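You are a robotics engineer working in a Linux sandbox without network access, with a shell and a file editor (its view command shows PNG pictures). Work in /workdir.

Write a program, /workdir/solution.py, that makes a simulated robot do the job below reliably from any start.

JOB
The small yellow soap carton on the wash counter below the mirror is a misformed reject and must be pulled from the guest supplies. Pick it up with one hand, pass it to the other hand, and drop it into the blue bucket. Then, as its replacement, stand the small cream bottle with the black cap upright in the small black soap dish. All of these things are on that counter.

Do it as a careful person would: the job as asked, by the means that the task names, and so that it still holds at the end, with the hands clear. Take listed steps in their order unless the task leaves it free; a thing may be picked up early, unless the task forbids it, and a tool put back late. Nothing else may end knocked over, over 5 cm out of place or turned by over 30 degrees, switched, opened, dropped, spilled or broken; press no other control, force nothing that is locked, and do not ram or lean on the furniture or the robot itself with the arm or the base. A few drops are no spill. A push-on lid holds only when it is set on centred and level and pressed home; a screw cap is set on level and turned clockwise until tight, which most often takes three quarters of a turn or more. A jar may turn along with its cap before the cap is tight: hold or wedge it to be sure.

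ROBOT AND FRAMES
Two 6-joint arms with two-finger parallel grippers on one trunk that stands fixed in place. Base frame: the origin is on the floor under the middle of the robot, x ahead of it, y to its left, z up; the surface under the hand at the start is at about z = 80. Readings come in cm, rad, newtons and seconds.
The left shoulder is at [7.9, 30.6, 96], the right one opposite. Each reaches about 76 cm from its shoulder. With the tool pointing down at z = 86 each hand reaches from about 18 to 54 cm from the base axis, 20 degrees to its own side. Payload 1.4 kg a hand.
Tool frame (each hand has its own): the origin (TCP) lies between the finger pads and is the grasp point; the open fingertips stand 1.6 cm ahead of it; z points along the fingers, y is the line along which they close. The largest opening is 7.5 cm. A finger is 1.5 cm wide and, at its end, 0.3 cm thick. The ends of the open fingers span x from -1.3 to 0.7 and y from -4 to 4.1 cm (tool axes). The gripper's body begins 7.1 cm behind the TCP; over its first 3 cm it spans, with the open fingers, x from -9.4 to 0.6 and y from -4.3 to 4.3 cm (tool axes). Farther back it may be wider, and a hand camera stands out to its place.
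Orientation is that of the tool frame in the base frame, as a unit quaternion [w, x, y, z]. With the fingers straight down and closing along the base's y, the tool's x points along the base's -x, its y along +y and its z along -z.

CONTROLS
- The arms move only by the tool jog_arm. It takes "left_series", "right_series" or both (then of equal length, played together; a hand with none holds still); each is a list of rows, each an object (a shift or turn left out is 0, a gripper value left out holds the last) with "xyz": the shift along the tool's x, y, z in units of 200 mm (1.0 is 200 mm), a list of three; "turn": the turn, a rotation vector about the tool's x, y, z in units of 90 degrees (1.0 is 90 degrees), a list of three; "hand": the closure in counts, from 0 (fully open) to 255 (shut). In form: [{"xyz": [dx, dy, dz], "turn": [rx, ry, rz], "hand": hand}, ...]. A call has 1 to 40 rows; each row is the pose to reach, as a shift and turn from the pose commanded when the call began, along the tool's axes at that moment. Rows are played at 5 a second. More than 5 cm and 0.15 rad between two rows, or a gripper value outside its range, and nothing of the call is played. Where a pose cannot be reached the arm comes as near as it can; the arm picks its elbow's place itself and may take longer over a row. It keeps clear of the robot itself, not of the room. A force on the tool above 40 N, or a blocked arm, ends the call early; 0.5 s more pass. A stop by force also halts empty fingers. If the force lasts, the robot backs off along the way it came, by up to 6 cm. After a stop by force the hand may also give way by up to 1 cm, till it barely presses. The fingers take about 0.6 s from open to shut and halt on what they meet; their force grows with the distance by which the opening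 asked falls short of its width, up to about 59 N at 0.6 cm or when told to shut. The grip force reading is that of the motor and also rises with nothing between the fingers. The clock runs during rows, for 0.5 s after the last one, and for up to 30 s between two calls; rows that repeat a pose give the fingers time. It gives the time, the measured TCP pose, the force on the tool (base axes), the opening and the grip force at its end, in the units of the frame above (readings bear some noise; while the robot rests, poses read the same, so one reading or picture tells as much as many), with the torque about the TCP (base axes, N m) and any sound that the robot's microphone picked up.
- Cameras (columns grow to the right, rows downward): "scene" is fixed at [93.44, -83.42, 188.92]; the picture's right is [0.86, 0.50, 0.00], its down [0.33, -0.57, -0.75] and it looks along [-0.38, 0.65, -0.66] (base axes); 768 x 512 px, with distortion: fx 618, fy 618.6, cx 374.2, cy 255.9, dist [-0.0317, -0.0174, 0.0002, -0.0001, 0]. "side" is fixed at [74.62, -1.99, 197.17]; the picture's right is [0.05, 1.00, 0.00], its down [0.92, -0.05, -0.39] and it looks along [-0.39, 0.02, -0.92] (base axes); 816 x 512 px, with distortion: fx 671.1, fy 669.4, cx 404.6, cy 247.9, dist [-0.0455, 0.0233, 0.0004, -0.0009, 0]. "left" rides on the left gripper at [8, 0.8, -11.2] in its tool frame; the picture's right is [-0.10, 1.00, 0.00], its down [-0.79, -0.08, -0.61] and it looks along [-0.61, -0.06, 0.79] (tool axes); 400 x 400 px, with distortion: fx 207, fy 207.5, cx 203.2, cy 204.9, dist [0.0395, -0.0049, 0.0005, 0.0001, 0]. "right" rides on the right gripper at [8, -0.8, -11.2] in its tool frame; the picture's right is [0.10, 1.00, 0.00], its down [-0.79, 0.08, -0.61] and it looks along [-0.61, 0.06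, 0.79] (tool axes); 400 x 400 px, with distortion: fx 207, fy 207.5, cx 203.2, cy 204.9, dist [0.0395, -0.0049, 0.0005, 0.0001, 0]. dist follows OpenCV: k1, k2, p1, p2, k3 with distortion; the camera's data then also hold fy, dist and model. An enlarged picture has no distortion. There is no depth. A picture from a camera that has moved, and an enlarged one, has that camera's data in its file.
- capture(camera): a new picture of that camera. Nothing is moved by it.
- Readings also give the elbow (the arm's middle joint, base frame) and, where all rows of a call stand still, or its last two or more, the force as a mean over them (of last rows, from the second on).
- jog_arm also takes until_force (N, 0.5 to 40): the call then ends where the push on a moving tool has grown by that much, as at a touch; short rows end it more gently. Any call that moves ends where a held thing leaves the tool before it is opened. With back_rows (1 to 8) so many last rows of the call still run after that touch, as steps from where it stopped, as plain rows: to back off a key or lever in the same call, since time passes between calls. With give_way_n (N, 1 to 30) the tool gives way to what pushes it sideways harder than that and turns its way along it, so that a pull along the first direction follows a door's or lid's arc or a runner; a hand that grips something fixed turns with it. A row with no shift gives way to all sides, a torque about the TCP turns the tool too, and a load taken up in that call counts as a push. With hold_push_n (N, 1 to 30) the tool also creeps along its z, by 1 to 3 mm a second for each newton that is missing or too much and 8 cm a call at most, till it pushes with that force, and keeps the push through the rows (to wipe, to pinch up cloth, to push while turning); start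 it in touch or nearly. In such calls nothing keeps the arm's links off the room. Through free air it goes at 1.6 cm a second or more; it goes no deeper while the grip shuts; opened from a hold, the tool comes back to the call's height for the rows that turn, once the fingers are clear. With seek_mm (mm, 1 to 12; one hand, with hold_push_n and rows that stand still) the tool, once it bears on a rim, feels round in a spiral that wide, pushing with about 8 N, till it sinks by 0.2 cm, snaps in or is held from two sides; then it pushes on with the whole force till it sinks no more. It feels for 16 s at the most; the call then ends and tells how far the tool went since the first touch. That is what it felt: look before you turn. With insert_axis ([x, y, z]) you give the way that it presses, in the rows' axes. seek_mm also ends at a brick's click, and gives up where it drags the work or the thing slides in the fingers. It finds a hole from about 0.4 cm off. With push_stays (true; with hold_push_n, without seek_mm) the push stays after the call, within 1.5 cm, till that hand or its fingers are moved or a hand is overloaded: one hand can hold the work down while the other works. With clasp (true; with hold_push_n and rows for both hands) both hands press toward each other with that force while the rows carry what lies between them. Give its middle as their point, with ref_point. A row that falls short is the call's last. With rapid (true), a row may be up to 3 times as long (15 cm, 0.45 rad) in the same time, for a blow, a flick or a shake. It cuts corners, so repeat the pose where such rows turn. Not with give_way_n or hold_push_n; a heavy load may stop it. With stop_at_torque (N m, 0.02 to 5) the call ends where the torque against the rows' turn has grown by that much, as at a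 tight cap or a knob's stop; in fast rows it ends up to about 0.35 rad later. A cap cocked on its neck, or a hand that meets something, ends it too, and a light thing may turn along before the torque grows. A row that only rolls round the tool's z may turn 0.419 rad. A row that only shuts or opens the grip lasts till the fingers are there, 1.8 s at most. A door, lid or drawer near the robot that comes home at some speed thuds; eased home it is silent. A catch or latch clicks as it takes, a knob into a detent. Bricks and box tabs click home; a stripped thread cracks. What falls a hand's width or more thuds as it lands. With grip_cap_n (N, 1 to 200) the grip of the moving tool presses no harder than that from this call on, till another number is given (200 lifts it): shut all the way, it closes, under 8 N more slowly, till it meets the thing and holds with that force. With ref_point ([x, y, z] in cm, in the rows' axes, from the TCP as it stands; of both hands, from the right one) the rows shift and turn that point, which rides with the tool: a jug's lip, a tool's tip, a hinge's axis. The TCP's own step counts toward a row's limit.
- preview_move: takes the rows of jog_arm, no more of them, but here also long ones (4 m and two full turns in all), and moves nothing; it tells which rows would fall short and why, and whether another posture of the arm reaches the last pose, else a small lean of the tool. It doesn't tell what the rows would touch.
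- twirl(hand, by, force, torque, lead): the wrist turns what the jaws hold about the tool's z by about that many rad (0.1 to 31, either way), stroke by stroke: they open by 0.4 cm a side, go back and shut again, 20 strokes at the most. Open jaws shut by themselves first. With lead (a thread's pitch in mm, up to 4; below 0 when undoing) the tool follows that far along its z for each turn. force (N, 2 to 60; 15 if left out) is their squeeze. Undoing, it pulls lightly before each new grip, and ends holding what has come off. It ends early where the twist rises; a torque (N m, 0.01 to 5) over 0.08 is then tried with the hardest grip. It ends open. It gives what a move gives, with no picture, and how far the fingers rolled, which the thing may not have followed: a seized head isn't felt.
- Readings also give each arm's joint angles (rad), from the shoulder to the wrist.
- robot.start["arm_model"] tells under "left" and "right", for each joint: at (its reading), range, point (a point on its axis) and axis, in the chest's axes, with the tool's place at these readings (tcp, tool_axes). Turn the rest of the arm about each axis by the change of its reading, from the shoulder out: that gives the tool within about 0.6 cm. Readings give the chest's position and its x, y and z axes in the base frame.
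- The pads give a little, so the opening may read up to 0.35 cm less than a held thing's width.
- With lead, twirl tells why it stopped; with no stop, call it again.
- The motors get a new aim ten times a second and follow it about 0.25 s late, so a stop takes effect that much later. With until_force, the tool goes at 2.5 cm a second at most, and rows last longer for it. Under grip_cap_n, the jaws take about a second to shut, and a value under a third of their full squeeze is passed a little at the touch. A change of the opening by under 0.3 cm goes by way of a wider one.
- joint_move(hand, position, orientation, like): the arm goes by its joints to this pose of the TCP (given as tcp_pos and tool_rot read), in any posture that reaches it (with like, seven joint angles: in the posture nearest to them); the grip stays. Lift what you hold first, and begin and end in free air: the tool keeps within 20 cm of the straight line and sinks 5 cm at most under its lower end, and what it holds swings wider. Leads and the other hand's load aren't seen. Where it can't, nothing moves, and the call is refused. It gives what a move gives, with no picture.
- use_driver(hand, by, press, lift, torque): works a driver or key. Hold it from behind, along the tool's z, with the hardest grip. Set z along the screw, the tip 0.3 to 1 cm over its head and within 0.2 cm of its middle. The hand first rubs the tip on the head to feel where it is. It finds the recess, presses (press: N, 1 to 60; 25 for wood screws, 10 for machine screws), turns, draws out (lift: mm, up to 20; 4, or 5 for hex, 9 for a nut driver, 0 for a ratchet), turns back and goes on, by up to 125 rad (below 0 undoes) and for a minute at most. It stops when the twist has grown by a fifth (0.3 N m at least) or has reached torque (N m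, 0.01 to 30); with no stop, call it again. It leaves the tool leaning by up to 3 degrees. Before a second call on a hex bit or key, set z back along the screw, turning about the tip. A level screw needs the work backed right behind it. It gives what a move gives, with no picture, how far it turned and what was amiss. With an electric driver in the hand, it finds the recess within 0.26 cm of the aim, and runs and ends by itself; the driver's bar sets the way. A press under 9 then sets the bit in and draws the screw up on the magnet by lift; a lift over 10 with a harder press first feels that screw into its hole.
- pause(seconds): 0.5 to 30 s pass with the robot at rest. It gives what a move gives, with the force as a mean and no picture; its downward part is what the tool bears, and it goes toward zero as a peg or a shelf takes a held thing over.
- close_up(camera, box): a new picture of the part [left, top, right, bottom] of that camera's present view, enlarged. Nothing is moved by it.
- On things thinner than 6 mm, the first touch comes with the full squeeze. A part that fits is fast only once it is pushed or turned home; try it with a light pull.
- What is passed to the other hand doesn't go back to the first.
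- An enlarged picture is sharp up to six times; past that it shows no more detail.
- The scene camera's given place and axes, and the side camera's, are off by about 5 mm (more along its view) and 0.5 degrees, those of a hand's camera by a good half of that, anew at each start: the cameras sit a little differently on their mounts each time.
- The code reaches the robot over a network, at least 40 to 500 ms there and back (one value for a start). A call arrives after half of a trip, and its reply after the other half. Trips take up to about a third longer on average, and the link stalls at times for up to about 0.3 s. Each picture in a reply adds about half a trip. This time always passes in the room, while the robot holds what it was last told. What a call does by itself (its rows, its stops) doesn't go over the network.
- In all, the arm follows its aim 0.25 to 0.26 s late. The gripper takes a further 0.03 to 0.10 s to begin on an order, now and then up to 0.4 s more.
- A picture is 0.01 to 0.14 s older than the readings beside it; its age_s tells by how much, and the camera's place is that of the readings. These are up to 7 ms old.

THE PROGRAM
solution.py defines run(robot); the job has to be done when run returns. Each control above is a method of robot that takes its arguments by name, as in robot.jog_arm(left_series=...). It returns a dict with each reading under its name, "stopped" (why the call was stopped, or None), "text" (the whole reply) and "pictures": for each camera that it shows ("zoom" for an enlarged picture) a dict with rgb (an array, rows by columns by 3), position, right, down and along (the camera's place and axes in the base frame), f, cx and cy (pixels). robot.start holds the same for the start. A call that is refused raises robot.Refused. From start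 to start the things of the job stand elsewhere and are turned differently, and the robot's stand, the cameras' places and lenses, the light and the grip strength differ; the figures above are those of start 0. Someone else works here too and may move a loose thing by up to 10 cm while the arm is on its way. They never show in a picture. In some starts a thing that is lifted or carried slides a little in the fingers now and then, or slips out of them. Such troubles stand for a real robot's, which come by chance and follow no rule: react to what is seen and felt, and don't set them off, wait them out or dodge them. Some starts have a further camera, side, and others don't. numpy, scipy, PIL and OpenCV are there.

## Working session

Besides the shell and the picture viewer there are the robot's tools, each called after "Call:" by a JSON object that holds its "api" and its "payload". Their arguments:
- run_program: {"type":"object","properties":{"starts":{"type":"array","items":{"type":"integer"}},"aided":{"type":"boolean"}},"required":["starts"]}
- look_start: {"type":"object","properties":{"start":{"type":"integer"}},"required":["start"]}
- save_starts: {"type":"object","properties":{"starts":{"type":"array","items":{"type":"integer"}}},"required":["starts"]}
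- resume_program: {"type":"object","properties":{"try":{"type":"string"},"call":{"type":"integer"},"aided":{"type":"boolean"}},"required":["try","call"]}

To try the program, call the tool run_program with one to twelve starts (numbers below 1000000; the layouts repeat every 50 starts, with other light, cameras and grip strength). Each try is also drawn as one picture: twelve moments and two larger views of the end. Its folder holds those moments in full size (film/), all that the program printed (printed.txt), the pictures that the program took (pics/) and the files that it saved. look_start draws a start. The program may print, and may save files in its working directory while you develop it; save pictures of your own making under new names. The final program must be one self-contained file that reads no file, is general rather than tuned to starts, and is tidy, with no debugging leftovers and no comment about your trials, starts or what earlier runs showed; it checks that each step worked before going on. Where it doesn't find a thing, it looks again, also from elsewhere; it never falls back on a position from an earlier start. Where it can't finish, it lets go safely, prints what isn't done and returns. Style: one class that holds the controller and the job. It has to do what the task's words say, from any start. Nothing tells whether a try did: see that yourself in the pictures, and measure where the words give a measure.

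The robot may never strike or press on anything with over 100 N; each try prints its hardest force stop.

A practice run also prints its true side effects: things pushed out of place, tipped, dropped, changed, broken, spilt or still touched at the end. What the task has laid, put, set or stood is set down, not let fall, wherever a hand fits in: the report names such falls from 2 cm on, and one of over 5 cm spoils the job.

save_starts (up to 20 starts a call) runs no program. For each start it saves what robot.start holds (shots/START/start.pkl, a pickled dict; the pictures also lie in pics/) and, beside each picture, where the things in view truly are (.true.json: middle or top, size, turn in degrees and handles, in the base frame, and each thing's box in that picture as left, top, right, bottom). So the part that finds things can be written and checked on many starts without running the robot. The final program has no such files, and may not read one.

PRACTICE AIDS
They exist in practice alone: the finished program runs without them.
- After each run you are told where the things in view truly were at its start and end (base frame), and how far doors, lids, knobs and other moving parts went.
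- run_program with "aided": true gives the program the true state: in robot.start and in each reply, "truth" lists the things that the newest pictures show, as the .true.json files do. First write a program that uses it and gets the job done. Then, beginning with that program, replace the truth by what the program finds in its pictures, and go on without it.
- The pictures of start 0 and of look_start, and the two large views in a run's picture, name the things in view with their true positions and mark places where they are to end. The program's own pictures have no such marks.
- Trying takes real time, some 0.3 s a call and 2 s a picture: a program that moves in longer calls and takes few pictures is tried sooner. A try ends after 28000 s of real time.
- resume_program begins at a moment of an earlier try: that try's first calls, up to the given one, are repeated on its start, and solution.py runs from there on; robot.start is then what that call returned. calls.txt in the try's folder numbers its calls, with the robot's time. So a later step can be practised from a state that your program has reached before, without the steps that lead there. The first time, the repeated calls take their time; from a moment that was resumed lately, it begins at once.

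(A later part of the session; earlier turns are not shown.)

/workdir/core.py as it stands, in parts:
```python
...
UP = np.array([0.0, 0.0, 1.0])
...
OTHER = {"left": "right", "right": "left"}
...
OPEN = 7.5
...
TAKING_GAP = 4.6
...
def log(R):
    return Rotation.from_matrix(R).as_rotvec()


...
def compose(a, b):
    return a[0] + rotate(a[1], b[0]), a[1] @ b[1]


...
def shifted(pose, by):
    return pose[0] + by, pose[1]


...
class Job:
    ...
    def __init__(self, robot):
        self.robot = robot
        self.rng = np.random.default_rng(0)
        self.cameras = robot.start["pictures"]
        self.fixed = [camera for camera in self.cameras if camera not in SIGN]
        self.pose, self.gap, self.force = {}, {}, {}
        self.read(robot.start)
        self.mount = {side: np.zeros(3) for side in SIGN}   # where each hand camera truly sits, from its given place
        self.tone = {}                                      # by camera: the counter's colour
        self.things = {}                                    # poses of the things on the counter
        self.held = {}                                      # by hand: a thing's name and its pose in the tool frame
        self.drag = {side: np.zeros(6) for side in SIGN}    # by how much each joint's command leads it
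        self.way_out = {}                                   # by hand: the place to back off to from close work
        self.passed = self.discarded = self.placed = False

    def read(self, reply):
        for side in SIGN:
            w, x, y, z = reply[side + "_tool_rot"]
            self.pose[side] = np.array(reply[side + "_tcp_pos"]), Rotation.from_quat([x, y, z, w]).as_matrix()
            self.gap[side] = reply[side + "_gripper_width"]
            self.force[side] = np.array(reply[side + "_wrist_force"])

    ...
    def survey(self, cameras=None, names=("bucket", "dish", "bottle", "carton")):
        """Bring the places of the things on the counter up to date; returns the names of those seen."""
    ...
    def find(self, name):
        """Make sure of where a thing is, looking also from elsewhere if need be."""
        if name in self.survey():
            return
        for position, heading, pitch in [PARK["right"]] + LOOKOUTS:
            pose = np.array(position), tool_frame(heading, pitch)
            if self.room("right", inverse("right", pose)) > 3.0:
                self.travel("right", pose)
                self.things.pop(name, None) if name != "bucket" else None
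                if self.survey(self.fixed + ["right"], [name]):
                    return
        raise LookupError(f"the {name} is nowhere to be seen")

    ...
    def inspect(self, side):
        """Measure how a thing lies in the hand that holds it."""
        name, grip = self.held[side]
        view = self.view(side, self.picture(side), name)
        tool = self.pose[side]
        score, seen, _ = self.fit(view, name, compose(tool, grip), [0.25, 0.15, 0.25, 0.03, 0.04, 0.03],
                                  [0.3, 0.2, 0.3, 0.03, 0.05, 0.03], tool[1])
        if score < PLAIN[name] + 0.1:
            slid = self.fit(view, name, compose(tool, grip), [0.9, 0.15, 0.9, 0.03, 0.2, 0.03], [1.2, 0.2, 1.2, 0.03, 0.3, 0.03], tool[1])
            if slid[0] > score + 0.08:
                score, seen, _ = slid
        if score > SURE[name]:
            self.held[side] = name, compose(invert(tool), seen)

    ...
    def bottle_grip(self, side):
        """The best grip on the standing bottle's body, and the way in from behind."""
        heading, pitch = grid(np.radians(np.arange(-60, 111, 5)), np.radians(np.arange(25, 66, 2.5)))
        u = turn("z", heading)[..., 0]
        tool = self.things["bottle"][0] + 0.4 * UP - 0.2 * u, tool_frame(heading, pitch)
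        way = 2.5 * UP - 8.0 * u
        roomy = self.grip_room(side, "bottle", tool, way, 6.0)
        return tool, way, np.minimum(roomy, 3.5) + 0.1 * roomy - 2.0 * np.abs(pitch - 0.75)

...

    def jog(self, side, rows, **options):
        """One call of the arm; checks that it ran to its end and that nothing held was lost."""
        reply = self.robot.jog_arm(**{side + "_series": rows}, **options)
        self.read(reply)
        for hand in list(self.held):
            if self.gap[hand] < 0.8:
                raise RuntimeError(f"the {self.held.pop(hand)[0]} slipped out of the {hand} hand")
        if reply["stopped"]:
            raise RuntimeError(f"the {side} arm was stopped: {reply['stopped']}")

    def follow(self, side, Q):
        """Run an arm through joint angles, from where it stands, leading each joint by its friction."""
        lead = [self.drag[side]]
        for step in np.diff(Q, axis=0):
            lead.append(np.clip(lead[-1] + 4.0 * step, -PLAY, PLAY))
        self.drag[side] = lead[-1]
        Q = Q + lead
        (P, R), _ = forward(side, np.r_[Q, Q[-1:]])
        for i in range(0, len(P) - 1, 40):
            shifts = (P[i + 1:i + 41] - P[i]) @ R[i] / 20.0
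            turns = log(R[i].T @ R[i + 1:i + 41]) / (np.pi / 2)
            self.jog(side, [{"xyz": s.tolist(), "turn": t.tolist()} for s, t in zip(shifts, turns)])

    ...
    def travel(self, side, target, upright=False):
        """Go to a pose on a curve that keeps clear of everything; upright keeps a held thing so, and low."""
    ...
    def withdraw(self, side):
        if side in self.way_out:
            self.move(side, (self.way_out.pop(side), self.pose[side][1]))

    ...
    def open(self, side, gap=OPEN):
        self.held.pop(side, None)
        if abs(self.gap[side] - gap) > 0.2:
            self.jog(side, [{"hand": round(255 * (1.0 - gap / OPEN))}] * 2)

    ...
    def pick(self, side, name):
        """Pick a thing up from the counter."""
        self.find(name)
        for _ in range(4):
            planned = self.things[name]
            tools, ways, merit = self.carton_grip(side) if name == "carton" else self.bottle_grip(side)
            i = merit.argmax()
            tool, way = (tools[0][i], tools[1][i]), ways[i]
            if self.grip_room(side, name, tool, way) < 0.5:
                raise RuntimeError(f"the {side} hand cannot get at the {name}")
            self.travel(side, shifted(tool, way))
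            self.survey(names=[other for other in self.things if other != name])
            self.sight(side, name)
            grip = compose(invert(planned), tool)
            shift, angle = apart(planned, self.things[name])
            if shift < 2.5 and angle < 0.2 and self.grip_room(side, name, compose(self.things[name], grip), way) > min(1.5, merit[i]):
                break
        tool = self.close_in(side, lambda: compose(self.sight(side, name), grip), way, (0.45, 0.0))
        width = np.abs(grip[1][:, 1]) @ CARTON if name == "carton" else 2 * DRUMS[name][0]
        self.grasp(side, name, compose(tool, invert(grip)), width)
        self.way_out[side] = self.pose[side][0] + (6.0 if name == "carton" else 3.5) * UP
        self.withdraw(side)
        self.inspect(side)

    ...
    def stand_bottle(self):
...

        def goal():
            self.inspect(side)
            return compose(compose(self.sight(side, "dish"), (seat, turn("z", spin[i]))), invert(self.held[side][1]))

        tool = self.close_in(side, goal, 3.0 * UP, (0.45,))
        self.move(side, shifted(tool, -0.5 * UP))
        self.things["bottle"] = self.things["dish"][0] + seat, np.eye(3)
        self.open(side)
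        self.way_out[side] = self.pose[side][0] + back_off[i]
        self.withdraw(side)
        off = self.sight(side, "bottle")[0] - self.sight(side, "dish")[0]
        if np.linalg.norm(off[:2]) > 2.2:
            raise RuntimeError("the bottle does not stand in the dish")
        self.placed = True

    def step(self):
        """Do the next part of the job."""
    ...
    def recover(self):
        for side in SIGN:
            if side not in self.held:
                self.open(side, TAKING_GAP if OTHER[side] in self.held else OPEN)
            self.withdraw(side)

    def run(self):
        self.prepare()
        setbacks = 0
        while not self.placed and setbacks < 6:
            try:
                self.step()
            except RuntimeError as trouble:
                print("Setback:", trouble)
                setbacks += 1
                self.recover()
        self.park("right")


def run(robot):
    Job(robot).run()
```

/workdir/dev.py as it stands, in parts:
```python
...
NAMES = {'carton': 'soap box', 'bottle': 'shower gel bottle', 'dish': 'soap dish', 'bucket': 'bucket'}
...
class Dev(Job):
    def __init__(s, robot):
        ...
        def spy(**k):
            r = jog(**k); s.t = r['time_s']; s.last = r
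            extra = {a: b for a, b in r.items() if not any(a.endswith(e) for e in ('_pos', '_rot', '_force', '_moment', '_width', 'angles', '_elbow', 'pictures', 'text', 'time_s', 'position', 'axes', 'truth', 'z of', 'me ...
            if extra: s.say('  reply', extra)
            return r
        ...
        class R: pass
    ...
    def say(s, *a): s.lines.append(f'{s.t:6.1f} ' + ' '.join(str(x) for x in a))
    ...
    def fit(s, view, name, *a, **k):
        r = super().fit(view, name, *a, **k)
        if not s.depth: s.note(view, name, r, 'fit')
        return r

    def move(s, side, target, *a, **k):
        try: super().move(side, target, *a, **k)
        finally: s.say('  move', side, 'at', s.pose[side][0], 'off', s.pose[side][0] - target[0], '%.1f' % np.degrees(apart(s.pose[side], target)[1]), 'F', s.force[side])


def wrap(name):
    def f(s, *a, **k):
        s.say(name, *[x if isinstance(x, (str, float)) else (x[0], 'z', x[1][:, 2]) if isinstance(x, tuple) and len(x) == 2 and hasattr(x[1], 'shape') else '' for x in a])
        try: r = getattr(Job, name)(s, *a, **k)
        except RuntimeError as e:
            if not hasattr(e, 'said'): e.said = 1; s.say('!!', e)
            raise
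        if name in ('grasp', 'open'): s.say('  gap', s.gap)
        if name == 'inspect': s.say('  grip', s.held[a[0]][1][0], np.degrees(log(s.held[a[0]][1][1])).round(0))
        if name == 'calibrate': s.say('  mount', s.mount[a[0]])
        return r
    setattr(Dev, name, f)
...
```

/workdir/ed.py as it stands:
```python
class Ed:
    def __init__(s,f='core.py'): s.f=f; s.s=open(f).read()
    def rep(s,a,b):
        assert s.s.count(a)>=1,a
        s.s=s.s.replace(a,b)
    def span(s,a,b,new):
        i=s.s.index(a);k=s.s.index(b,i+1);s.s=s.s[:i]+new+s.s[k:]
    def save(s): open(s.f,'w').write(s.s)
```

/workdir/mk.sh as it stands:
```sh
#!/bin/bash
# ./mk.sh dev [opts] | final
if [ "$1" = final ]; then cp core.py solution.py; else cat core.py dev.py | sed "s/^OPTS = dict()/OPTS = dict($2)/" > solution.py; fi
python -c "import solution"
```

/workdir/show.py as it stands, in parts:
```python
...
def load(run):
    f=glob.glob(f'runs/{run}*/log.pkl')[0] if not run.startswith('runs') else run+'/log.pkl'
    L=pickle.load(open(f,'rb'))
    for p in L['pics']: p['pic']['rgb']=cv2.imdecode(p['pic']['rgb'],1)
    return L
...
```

View /workdir/v/m1.png

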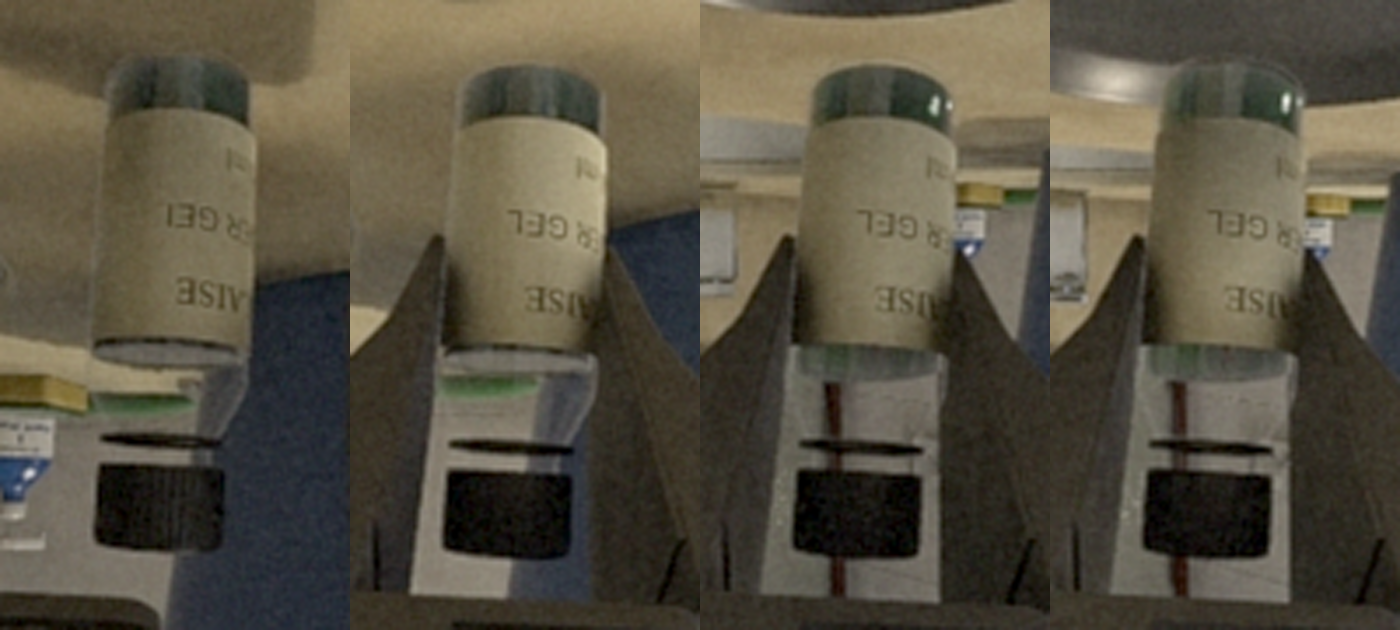

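```bash
cd /workdir; python - <<'E'
from show import *
for run in ('008_start0','008_start3','008_start12','006_start3','007_start3','007_start9'):
    try: L=load(run)
    except Exception as e: print(run,e); continue
    for i,p in enumerate(L['pics']):
        for side,(n,g) in p['held'].items():
            if p['cam']!=side: continue
            T=[t for t in p['truth'] or [] if t['name']==NAMES[n] and 'centre' in t]
            if T: 
                t=T[0];P,R=p['pose'][side]
                print(run,i,int(p['t']),side,n,'in tool',(t['centre']-P)@R,'tilt',t['tilt'],'model tilt %.0f'%np.degrees(np.arccos(abs((R@g[1])[2,2]))),'gap',p['gap'][side])
E
grep -n "!!\|reply" runs/008_start0/trace.txt | cut -c1-200; python show.py 008_start0 30-52 hand crop
```

```text
008_start0 14 37 right carton in tool [-0.48  0.41  2.42] tilt 11 model tilt 1 gap 4.1
008_start0 15 53 right carton in tool [-0.8   0.58  2.01] tilt 49 model tilt 52 gap 4.09
008_start0 20 86 left carton in tool [-0.24 -0.53  0.27] tilt 53 model tilt 58 gap 1.66
008_start0 35 123 right bottle in tool [1.07 0.21 1.25] tilt 3 model tilt 5 gap 2.97
008_start0 47 156 right bottle in tool [-0.52 -0.03  0.64] tilt 0 model tilt 4 gap 2.95
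008_start0 50 161 right bottle in tool [-0.72  0.09  0.53] tilt 4 model tilt 1 gap 2.95
008_start0 51 161 right bottle in tool [-0.72  0.09  0.53] tilt 4 model tilt 1 gap 2.95
008_start0 52 161 right bottle in tool [-0.65  0.07  0.46] tilt 4 model tilt 1 gap 2.95
008_start0 53 164 right bottle in tool [-0.64 -0.12  0.56] tilt 0 model tilt 4 gap 2.95
008_start0 54 164 right bottle in tool [-0.64 -0.12  0.56] tilt 0 model tilt 4 gap 2.95
008_start3 14 38 right carton in tool [-0.42 -0.18  1.74] tilt 1 model tilt 1 gap 4.12
008_start3 15 44 right carton in tool [-0.48 -0.19  1.86] tilt 26 model tilt 25 gap 4.12
008_start3 22 84 left carton in tool [ 1.5  -1.16 -1.05] tilt 25 model tilt 27 gap 1.64
008_start3 37 134 right bottle in tool [ 0.67 -0.46  0.15] tilt 1 model tilt 5 gap 3.0
008_start3 40 142 right bottle in tool [ 0.08 -0.01  0.29] tilt 5 model tilt 0 gap 3.0
008_start3 41 142 right bottle in tool [ 0.08 -0.01  0.29] tilt 5 model tilt 0 gap 3.0
008_start3 42 142 right bottle in tool [ 0.08 -0.01  0.29] tilt 5 model tilt 3 gap 3.0
008_start3 43 149 right bottle in tool [ 0.04 -0.02  0.31] tilt 6 model tilt 1 gap 3.0
008_start3 44 149 right bottle in tool [ 0.04 -0.02  0.31] tilt 6 model tilt 2 gap 3.0
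008_start12 14 37 right carton in tool [-0.97 -0.54  2.48] tilt 1 model tilt 1 gap 4.14
008_start12 15 51 right carton in tool [-0.75 -0.01  2.  ] tilt 28 model tilt 4 gap 4.14
008_start12 20 93 left carton in tool [2.06 0.91 0.42] tilt 29 model tilt 27 gap 1.66
008_start12 35 148 right bottle in tool [0.79 0.03 1.04] tilt 1 model tilt 3 gap 3.02
008_start12 38 156 right bottle in tool [-0.64  0.2   1.73] tilt 19 model tilt 1 gap 3.02
008_start12 39 156 right bottle in tool [-0.64  0.2   1.73] tilt 19 model tilt 1 gap 3.02
008_start12 40 156 right bottle in tool [-0.64  0.2   1.73] tilt 19 model tilt 2 gap 3.02
008_start12 41 164 right bottle in tool [-0.6   0.18  1.76] tilt 19 model tilt 3 gap 3.02
008_start12 42 164 right bottle in tool [-0.6   0.18  1.76] tilt 19 model tilt 4 gap 3.02
006_start3 14 35 right carton in tool [-0.25 -0.23  1.54] tilt 2 model tilt 3 gap 4.12
006_start3 15 44 right carton in tool [-0.58 -0.06  1.66] tilt 40 model tilt 30 gap 4.12
006_start3 19 97 right carton in tool [-0.62 -0.31  1.39] tilt 50 model tilt 45 gap 4.12
006_start3 22 131 right carton in tool [-0.52 -0.16  1.38] tilt 22 model tilt 21 gap 4.12
006_start3 26 160 left carton in tool [ 1.57 -1.03 -0.17] tilt 22 model tilt 24 gap 1.64
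006_start3 49 235 right bottle in tool [ 0.34 -0.25 -0.69] tilt 1 model tilt 4 gap 3.0
006_start3 52 245 right bottle in tool [-0.37 -0.03 -0.28] tilt 6 model tilt 1 gap 3.0
006_start3 53 245 right bottle in tool [-0.37 -0.03 -0.28] tilt 6 model tilt 1 gap 3.0
006_start3 54 245 right bottle in tool [-0.37 -0.03 -0.28] tilt 6 model tilt 3 gap 3.0
006_start3 55 248 right bottle in tool [-0.43 -0.07 -0.28] tilt 8 model tilt 3 gap 3.0
006_start3 56 248 right bottle in tool [-0.43 -0.07 -0.28] tilt 8 model tilt 3 gap 3.0
006_start3 57 255 right bottle in tool [-0.53 -0.06 -0.29] tilt 5 model tilt 3 gap 3.0
006_start3 58 255 right bottle in tool [-0.53 -0.06 -0.29] tilt 5 model tilt 3 gap 3.0
007_start3 list index out of range
007_start9 list index out of range
93:  96.8   reply {'heard': 'thud'}
141: 127.9   reply {'stopped': 'stopped in row 9 (right hand): the held thing left the tool; the commanded pose is now the measured one', 'stopped in row 9 (right hand)': 'the held thing left the tool
142: 127.9 !! the bottle slipped out of the right hand
```

View /workdir/v/m1.png

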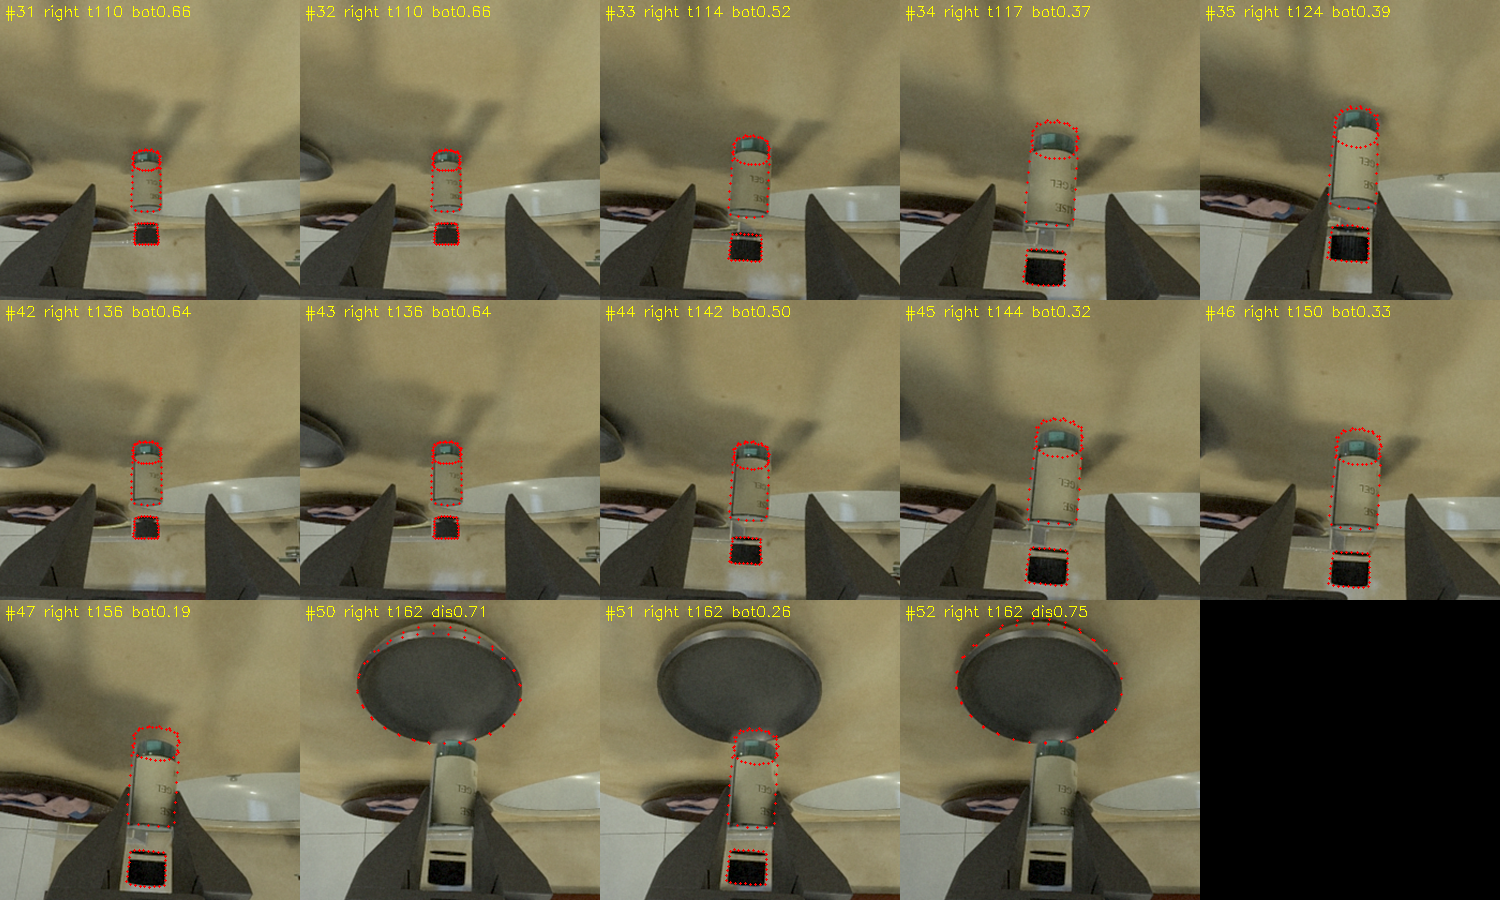

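```bash
cd /workdir; tail -3 runs/008_start1/calls.txt | cut -c1-600; python - <<'E'
from ed import Ed
e=Ed()
e.span('    def jog(self','    def follow(','''    def jog(self, side, rows, **options):
        """One call of the arm; checks that it ran to its end and that nothing held was lost."""
        reply = self.robot.jog_arm(**{side + "_series": rows}, **options)
        self.read(reply)
        if reply["stopped"]:
            self.drag[side] = np.zeros(6)
            self.read(self.robot.pause(seconds=1.5))
        for hand, (name, grip) in list(self.held.items()):
            if self.gap[hand] < self.width[hand] - 0.45:
                del self.held[hand]
                if OTHER[hand] not in self.held:
                    self.lost[name] = compose(self.pose[hand], grip)[0]
                    self.way_out[hand] = self.pose[hand][0] + (4.0 if name == "carton" else 7.0) * UP
                raise RuntimeError(f"the {name} slipped out of the {hand} hand")
        if reply["stopped"]:
            raise RuntimeError(f"the {side} arm was stopped: {reply['stopped']}")

''')
e.rep('''        self.drag = {''','''        self.width = {}                                     # by hand: the opening at which it holds that thing
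        self.lost = {}                                      # by thing: where it left a hand
        self.drag = {''')
e.rep('''        self.things.pop(name, None)

    # ---- the job''','''        self.width[side] = self.gap[side]
        self.things.pop(name, None)

    # ---- the job''')
e.rep('''            slid = self.fit(view, name, compose(tool, grip), [0.9, 0.15, 0.9, 0.03, 0.2, 0.03], [1.2, 0.2, 1.2, 0.03, 0.3, 0.03], tool[1])
''','''            swing = 0.2 if name == "carton" else 0.03
            slid = self.fit(view, name, compose(tool, grip), [0.9, 0.15, 0.9, 0.03, swing, 0.03], [1.2, 0.2, 1.2, 0.03, 1.5 * swing, 0.03], tool[1])
''')
e.rep('''                self.things.pop(name, None) if name != "bucket" else None
''','''                if name != "bucket":
                    self.things.pop(name, None)
''')
e.rep('self.things["bottle"][0] + 0.4 * UP - 0.2 * u','self.things["bottle"][0] - 0.6 * UP - 0.2 * u')
e.rep('''            if side not in self.held:
                self.open(side, TAKING_GAP if OTHER[side] in self.held else OPEN)
            self.withdraw(side)
''','''            if side not in self.held and side in self.way_out:
                self.open(side, TAKING_GAP if OTHER[side] in self.held else OPEN)
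            self.withdraw(side)
''')
e.rep('''            try:
                self.step()
            except RuntimeError as trouble:
                print("Setback:", trouble)
                setbacks += 1
                self.recover()
''','''            try:
                self.recover()
                self.step()
            except RuntimeError as trouble:
                print("Setback:", trouble)
                setbacks += 1
''')
e.rep('''        self.way_out[side] = self.pose[side][0] + (6.0 if name == "carton" else 3.5) * UP
        self.withdraw(side)
''','''        del self.way_out[side]
        self.move(side, shifted(self.pose[side], (6.0 if name == "carton" else 4.0) * UP))
''')
e.rep('''            self.travel(side, shifted(tool, way))
            self.survey(names=[other''','''            self.open(side)
            self.travel(side, shifted(tool, way))
            self.survey(names=[other''')
e.save()
d=Ed('dev.py')
d.rep("if name == 'inspect': s.say('  grip', s.held[a[0]][1][0], np.degrees(log(s.held[a[0]][1][1])).round(0))",
"""if name == 'inspect':
            T = [t for t in s.truth or [] if t['name'] == NAMES[s.held[a[0]][0]] and 'centre' in t]
            s.say('  grip', s.held[a[0]][1][0], np.degrees(log(s.held[a[0]][1][1])).round(0), 'true', (T[0]['centre'] - s.pose[a[0]][0]) @ s.pose[a[0]][1] if T else '', 'tilt', T[0]['tilt'] if T else '')""")
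d.rep("if extra: s.say('  reply', extra)","if extra: s.say('  reply', extra.get('stopped'), extra.get('heard'), r['left_gripper_width'], r['right_gripper_width'])")
d.rep("s.say(name, *[x","if name != 'recover': s.say(name, *[x")
d.save()
E
./mk.sh dev
```

```text
22 31.6 s jog_arm
23 35.2 s jog_arm
24 36.7 s jog_arm
```

Call:
{"api": "run_program", "payload": {"starts": [1,2,4,5,6,7,8,9], "aided": true}}

```text
start 1: the program ran to its end; ended at 74 s after 52 calls; force stops 0; side effects: none; picture: runs/009_start1/film.png
truly, at the start (base frame, cm): soap box middle [54.5, -4.5, 80.8], turned -57.0 degrees; bucket middle [52.3, 17.4, 93.2], turned 175.0 degrees; shower gel bottle middle [65.1, -9.9, 84.5], turned -145.0 degrees; soap dish top [47.2, -33.3, 80.5], turned -132.0 degrees; soap dish middle [47.2, -33.3, 80.8], turned -132.0 degrees; bucket handle middle [53.5, 30.6, 103.8], turned to 93.0 degrees (shut 93.0, open -93.0); towel ring middle [36.0, -50.0, 67.0], turned to 0.0 degrees (shut 0.0, open 100.0); bottle cap middle [65.1, -9.9, 88.6], turned -145.0 degrees; squeegee middle [75.3, 46.8, 81.2], turned 90.0 degrees; top drawer middle [63.2, 40.2, 58.0], slid to 0.0 (shut 0.0, open 38.0)
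truly, at the end (base frame, cm): soap box middle [60.8, -3.8, 80.8], turned -54.0 degrees; bucket middle [52.3, 17.4, 93.2], turned 175.0 degrees; shower gel bottle middle [65.1, -9.9, 84.5], turned -145.0 degrees; soap dish top [47.2, -33.3, 80.5], turned -132.0 degrees; soap dish middle [47.2, -33.3, 80.8], turned -132.0 degrees; bucket handle middle [53.5, 30.6, 103.8], turned to 93.0 degrees (shut 93.0, open -93.0); towel ring middle [36.0, -50.0, 67.0], turned to 0.0 degrees (shut 0.0, open 100.0); bottle cap middle [65.1, -9.9, 88.6], turned -145.0 degrees
truly, parts that move: bucket handle turns from 93 (shut) to -93 (open) degrees: 93 at the start, 93 to 93 on the way, 93 at the end; towel ring turns from 0 (shut) to 100 (open) degrees: 0 at the start, 0 to 0 on the way, 0 at the end; top drawer slides from 0 (shut) to 380 (open) mm: 0 at the start, 0 to 0 on the way, 0 at the end
Setback: the carton slipped out of the right hand
Setback: the thing has moved
Setback: the right hand cannot get at the carton
Setback: the right hand cannot get at the carton
Setback: the right hand cannot get at the carton
Setback: the right hand cannot get at the carton
END 73.8 passed False discarded False placed False pics 32

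start 2: the program ran to its end; ended at 159 s after 82 calls; force stops 0; side effects: none; picture: runs/009_start2/film.png
truly, at the start (base frame, cm): soap box middle [49.0, 2.3, 80.8], turned -174.0 degrees; bucket middle [56.9, 21.8, 93.2], turned 97.0 degrees; shower gel bottle middle [58.5, -0.4, 84.5], turned 68.0 degrees; soap dish top [61.4, -30.5, 80.5], turned -3.0 degrees; soap dish middle [61.4, -30.5, 80.8], turned -3.0 degrees; towel ring middle [36.0, -40.0, 67.0], turned to 0.0 degrees (shut 0.0, open 100.0); bottle cap middle [58.5, -0.4, 88.6], turned 68.0 degrees; squeegee middle [75.3, 56.8, 81.2], turned 90.0 degrees; bucket handle middle [70.1, 23.3, 103.8], turned to 93.0 degrees (shut 93.0, open -93.0); top drawer middle [63.2, 50.2, 58.0], slid to 0.0 (shut 0.0, open 38.0); cleaning cloth middle [83.6, -34.5, 81.8], its own corners [[82.1, -26.4, 80.7], [83.5, -38.7, 81.4], [83.6, -33.8, 83.1], [83.0, -29.6, 80.9]], 35% lying open
truly, at the end (base frame, cm): soap box middle [56.4, 28.1, 81.2], turned -66.0 degrees; bucket middle [56.9, 21.8, 93.2], turned 97.0 degrees; shower gel bottle middle [59.0, -8.4, 84.5], turned 62.0 degrees; soap dish top [61.4, -30.5, 80.5], turned -3.0 degrees; bottle cap middle [59.0, -8.4, 88.6], turned 62.0 degrees; soap dish middle [61.4, -30.5, 80.8], turned -3.0 degrees; bucket handle middle [70.1, 23.4, 103.8], turned to 93.0 degrees (shut 93.0, open -93.0); cleaning cloth middle [83.6, -34.5, 81.8], its own corners [[82.1, -26.4, 80.7], [83.5, -38.7, 81.4], [83.6, -33.8, 83.1], [83.0, -29.6, 80.9]], 35% lying open; round tray middle [84.2, -34.5, 81.5], turned -90.0 degrees
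truly, parts that move: towel ring turns from 0 (shut) to 100 (open) degrees: 0 at the start, 0 to 0 on the way, 0 at the end; bucket handle turns from 93 (shut) to -93 (open) degrees: 93 at the start, 93 to 93 on the way, 93 at the end; top drawer slides from 0 (shut) to 380 (open) mm: 0 at the start, 0 to 0 on the way, 0 at the end; right cupboard door turns from 0 (shut) to 100 (open) degrees: 0 at the start, 0 to 0 on the way, 0 at the end
Setback: the bottle slipped out of the right hand
st(), "turn": t.tolist()} for s, t in zip(shifts, turns)])
    ~~~~~~~~^^^^^^^^^^^^^^^^^^^^^^^^^^^^^^^^^^^^^^^^^^^^^^^^^^^^^^^^^^^^^^^^^^^^^^^^^^^^^^^^
  File "solution.py", line 666, in jog
    reply = self.robot.jog_arm(**{side + "_series": rows}, **options)
  File "solution.py", line 968, in spy
    r = jog(**k); s.t = r['time_s']; s.last = r
           ~~~~~~~~~~~~^^
Refused: row 8 steps farther than a row can; nothing moved

END 159.0 passed True discarded True placed False pics 40

start 4: the program ran to its end; ended at 195 s after 97 calls; force stops 0; side effects: none; picture: runs/009_start4/film.png
truly, at the start (base frame, cm): soap box middle [43.8, -12.1, 80.8], turned -143.0 degrees; bucket middle [58.0, 16.3, 93.2], turned 178.0 degrees; shower gel bottle middle [60.9, -10.3, 84.5], turned 27.0 degrees; soap dish top [56.8, -33.6, 80.5], turned -75.0 degrees; soap dish middle [56.8, -33.6, 80.8], turned -75.0 degrees; towel ring middle [36.0, -45.0, 67.0], turned to 0.0 degrees (shut 0.0, open 100.0); bottle cap middle [60.9, -10.3, 88.6], turned 27.0 degrees; bucket handle middle [58.4, 29.6, 103.8], turned to 93.0 degrees (shut 93.0, open -93.0)
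truly, at the end (base frame, cm): soap box middle [53.6, 20.8, 82.5], turned -51.0 degrees; bucket middle [58.0, 16.3, 93.2], turned 178.0 degrees; shower gel bottle middle [56.7, -33.5, 85.0], turned 26.0 degrees; soap dish top [56.8, -33.6, 80.5], turned -75.0 degrees; bottle cap middle [56.7, -33.5, 89.1], turned 26.0 degrees; soap dish middle [56.8, -33.6, 80.8], turned -75.0 degrees; bucket handle middle [58.4, 29.6, 103.8], turned to 93.0 degrees (shut 93.0, open -93.0); towel ring middle [36.0, -45.0, 67.0], turned to 0.0 degrees (shut 0.0, open 100.0)
truly, parts that move: towel ring turns from 0 (shut) to 100 (open) degrees: 0 at the start, 0 to 0 on the way, 0 at the end; bucket handle turns from 93 (shut) to -93 (open) degrees: 93 at the start, 93 to 93 on the way, 93 at the end; right cupboard door turns from 0 (shut) to 100 (open) degrees: 0 at the start, 0 to 0 on the way, 0 at the end; basin stopper slides from 0 (shut) to 13 (open) mm: 13 at the start, 13 to 13 on the way, 13 at the end
END 195.0 passed True discarded True placed True pics 51

start 5: the program ran to its end; ended at 175 s after 98 calls; force stops 0; side effects: none; picture: runs/009_start5/film.png
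truly, at the start (base frame, cm): soap box middle [54.4, -4.4, 80.8], turned 51.0 degrees; bucket middle [54.5, 24.1, 93.2], turned -17.0 degrees; shower gel bottle middle [50.0, 2.4, 84.5], turned -76.0 degrees; soap dish top [58.8, -19.3, 80.5], turned 78.0 degrees; soap dish middle [58.8, -19.3, 80.8], turned 78.0 degrees; towel ring middle [36.0, -40.0, 67.0], turned to 0.0 degrees (shut 0.0, open 100.0); bottle cap middle [50.0, 2.4, 88.6], turned -76.0 degrees; bucket handle middle [50.7, 11.4, 103.8], turned to 93.0 degrees (shut 93.0, open -93.0); squeegee middle [75.3, 56.8, 81.2], turned 90.0 degrees; top drawer middle [63.2, 50.2, 58.0], slid to 0.0 (shut 0.0, open 38.0); cleaning cloth middle [83.6, -34.5, 81.8], its own corners [[82.1, -26.4, 80.7], [83.5, -38.7, 81.4], [83.6, -33.8, 83.1], [83.0, -29.6, 80.9]], 35% lying open
truly, at the end (base frame, cm): soap box middle [47.9, 22.6, 82.5], turned -172.0 degrees; bucket middle [54.5, 24.1, 93.2], turned -17.0 degrees; shower gel bottle middle [59.5, -19.5, 85.0], turned -76.0 degrees; soap dish top [58.8, -19.3, 80.5], turned 78.0 degrees; bottle cap middle [59.5, -19.5, 89.1], turned -76.0 degrees; soap dish middle [58.8, -19.3, 80.8], turned 78.0 degrees; towel ring middle [36.0, -40.0, 67.0], turned to 0.0 degrees (shut 0.0, open 100.0); bucket handle middle [50.7, 11.4, 103.8], turned to 93.0 degrees (shut 93.0, open -93.0)
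truly, parts that move: towel ring turns from 0 (shut) to 100 (open) degrees: 0 at the start, 0 to 0 on the way, 0 at the end; bucket handle turns from 93 (shut) to -93 (open) degrees: 93 at the start, 93 to 93 on the way, 93 at the end; top drawer slides from 0 (shut) to 380 (open) mm: 0 at the start, 0 to 0 on the way, 0 at the end; basin stopper slides from 0 (shut) to 13 (open) mm: 13 at the start, 13 to 13 on the way, 13 at the end
END 174.6 passed True discarded True placed True pics 51

start 6: the program ran to its end; ended at 170 s after 89 calls; force stops 0; side effects: none; picture: runs/009_start6/film.png
truly, at the start (base frame, cm): soap box middle [50.9, -1.5, 80.8], turned 40.0 degrees; bucket middle [51.1, 22.1, 93.2], turned 90.0 degrees; shower gel bottle middle [61.1, 2.5, 84.5], turned 17.0 degrees; soap dish top [56.9, -35.0, 80.5], turned -123.0 degrees; soap dish middle [56.9, -35.0, 80.8], turned -123.0 degrees; towel ring middle [36.0, -45.0, 67.0], turned to 0.0 degrees (shut 0.0, open 100.0); bucket handle middle [64.4, 22.1, 103.8], turned to 93.0 degrees (shut 93.0, open -93.0); squeegee middle [75.3, 51.8, 81.2], turned 90.0 degrees; bottle cap middle [61.1, 2.5, 88.6], turned 17.0 degrees; top drawer middle [63.2, 45.2, 58.0], slid to 0.0 (shut 0.0, open 38.0)
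truly, at the end (base frame, cm): soap box middle [45.4, 24.7, 82.5], turned 155.0 degrees; bucket middle [51.1, 22.1, 93.2], turned 90.0 degrees; shower gel bottle middle [57.0, -35.5, 85.0], turned 14.0 degrees; soap dish top [56.9, -35.0, 80.5], turned -123.0 degrees; bottle cap middle [57.0, -35.5, 89.1], turned 14.0 degrees; soap dish middle [56.9, -35.0, 80.8], turned -123.0 degrees; towel ring middle [36.0, -45.0, 67.0], turned to 0.0 degrees (shut 0.0, open 100.0); bucket handle middle [64.4, 22.1, 103.8], turned to 93.0 degrees (shut 93.0, open -93.0)
truly, parts that move: towel ring turns from 0 (shut) to 100 (open) degrees: 0 at the start, 0 to 0 on the way, 0 at the end; bucket handle turns from 93 (shut) to -93 (open) degrees: 93 at the start, 93 to 93 on the way, 93 at the end; top drawer slides from 0 (shut) to 380 (open) mm: 0 at the start, 0 to 0 on the way, 0 at the end; right cupboard door turns from 0 (shut) to 100 (open) degrees: 0 at the start, 0 to 0 on the way, 0 at the end; basin stopper slides from 0 (shut) to 13 (open) mm: 13 at the start, 13 to 13 on the way, 13 at the end
END 170.0 passed True discarded True placed True pics 48

start 7: the program ran to its end; ended at 211 s after 110 calls; force stops 0; side effects: none; picture: runs/009_start7/film.png
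truly, at the start (base frame, cm): soap box middle [43.1, 1.7, 80.8], turned -106.0 degrees; bucket middle [53.6, 21.7, 93.2], turned -87.0 degrees; shower gel bottle middle [61.3, -8.6, 84.5], turned -23.0 degrees; soap dish top [48.0, -26.2, 80.5], turned -108.0 degrees; soap dish middle [48.0, -26.2, 80.8], turned -108.0 degrees; bucket handle middle [40.3, 21.1, 103.8], turned to 93.0 degrees (shut 93.0, open -93.0); towel ring middle [31.0, -40.0, 67.0], turned to 0.0 degrees (shut 0.0, open 100.0); bottle cap middle [61.3, -8.6, 88.6], turned -23.0 degrees; squeegee middle [70.3, 56.8, 81.2], turned 90.0 degrees; top drawer middle [58.2, 50.2, 58.0], slid to 0.0 (shut 0.0, open 38.0); cleaning cloth middle [78.6, -34.5, 81.8], its own corners [[77.1, -26.4, 80.7], [78.5, -38.7, 81.4], [78.6, -33.8, 83.1], [78.0, -29.6, 80.9]], 35% lying open; round tray middle [79.2, -34.5, 81.5], turned -90.0 degrees; sponge middle [79.0, 49.0, 81.6]
truly, at the end (base frame, cm): soap box middle [47.6, 24.2, 82.5], turned 2.0 degrees; bucket middle [53.6, 21.7, 93.2], turned -87.0 degrees; shower gel bottle middle [49.7, -26.3, 85.0], turned -27.0 degrees; soap dish top [48.0, -26.2, 80.5], turned -108.0 degrees; bottle cap middle [49.7, -26.3, 89.1], turned -27.0 degrees; bucket handle middle [40.3, 21.1, 103.8], turned to 93.0 degrees (shut 93.0, open -93.0); soap dish middle [48.0, -26.2, 80.8], turned -108.0 degrees; towel ring middle [31.0, -40.0, 67.0], turned to 0.0 degrees (shut 0.0, open 100.0)
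truly, parts that move: bucket handle turns from 93 (shut) to -93 (open) degrees: 93 at the start, 93 to 93 on the way, 93 at the end; towel ring turns from 0 (shut) to 100 (open) degrees: 0 at the start, 0 to 0 on the way, 0 at the end; top drawer slides from 0 (shut) to 380 (open) mm: 0 at the start, 0 to 0 on the way, 0 at the end; right cupboard door turns from 0 (shut) to 100 (open) degrees: 0 at the start, 0 to 0 on the way, 0 at the end; basin stopper slides from 0 (shut) to 13 (open) mm: 13 at the start, 13 to 13 on the way, 13 at the end
END 211.3 passed True discarded True placed True pics 56

start 8: the program ran to its end; ended at 164 s after 90 calls; force stops 0; side effects: none; picture: runs/009_start8/film.png
truly, at the start (base frame, cm): soap box middle [52.2, -7.7, 80.8], turned -153.0 degrees; bucket middle [60.6, 20.2, 93.2], turned 99.0 degrees; shower gel bottle middle [64.8, -4.3, 84.5], turned 106.0 degrees; soap dish top [46.3, -23.0, 80.5], turned 132.0 degrees; soap dish middle [46.3, -23.0, 80.8], turned 132.0 degrees; towel ring middle [36.0, -45.0, 67.0], turned to 0.0 degrees (shut 0.0, open 100.0); bottle cap middle [64.8, -4.3, 88.6], turned 106.0 degrees
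truly, at the end (base frame, cm): soap box middle [60.2, 14.3, 81.2], turned 66.0 degrees; bucket middle [60.6, 20.2, 93.2], turned 99.0 degrees; shower gel bottle middle [46.7, -23.3, 85.0], turned 107.0 degrees; soap dish top [46.3, -23.0, 80.5], turned 132.0 degrees; bottle cap middle [46.7, -23.3, 89.1], turned 107.0 degrees; soap dish middle [46.3, -23.0, 80.8], turned 132.0 degrees; towel ring middle [36.0, -45.0, 67.0], turned to 0.0 degrees (shut 0.0, open 100.0)
truly, parts that move: towel ring turns from 0 (shut) to 100 (open) degrees: 0 at the start, 0 to 0 on the way, 0 at the end; bucket handle turns from 93 (shut) to -93 (open) degrees: 93 at the start, 93 to 93 on the way, 93 at the end; right cupboard door turns from 0 (shut) to 100 (open) degrees: 0 at the start, 0 to 0 on the way, 0 at the end; basin stopper slides from 0 (shut) to 13 (open) mm: 13 at the start, 13 to 13 on the way, 13 at the end
END 164.1 passed True discarded True placed True pics 48

start 9: the program ran to its end; ended at 152 s after 87 calls; force stops 0; side effects: none; picture: runs/009_start9/film.png
truly, at the start (base frame, cm): soap box middle [50.1, -19.2, 80.8], turned 92.0 degrees; bucket middle [64.0, 20.1, 93.2], turned 177.0 degrees; shower gel bottle middle [71.7, -5.7, 84.5], turned -108.0 degrees; soap dish top [57.4, -31.8, 80.5], turned -121.0 degrees; soap dish middle [57.4, -31.8, 80.8], turned -121.0 degrees; towel ring middle [41.0, -45.0, 67.0], turned to 0.0 degrees (shut 0.0, open 100.0); bucket handle middle [64.7, 33.4, 103.8], turned to 93.0 degrees (shut 93.0, open -93.0); bottle cap middle [71.7, -5.7, 88.6], turned -108.0 degrees
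truly, at the end (base frame, cm): soap box middle [70.8, 21.0, 82.5], turned 5.0 degrees; bucket middle [64.0, 20.1, 93.2], turned 177.0 degrees; shower gel bottle middle [58.4, -31.5, 85.0], turned -103.0 degrees; soap dish top [57.4, -31.8, 80.5], turned -121.0 degrees; bottle cap middle [58.4, -31.5, 89.1], turned -103.0 degrees; soap dish middle [57.4, -31.8, 80.8], turned -121.0 degrees; bucket handle middle [64.7, 33.4, 103.8], turned to 93.0 degrees (shut 93.0, open -93.0); towel ring middle [41.0, -45.0, 67.0], turned to 0.0 degrees (shut 0.0, open 100.0)
truly, parts that move: towel ring turns from 0 (shut) to 100 (open) degrees: 0 at the start, 0 to 0 on the way, 0 at the end; bucket handle turns from 93 (shut) to -93 (open) degrees: 93 at the start, 93 to 93 on the way, 93 at the end; right cupboard door turns from 0 (shut) to 100 (open) degrees: 0 at the start, 0 to 0 on the way, 0 at the end; basin stopper slides from 0 (shut) to 13 (open) mm: 13 at the start, 13 to 13 on the way, 13 at the end
END 151.8 passed True discarded True placed True pics 47
```

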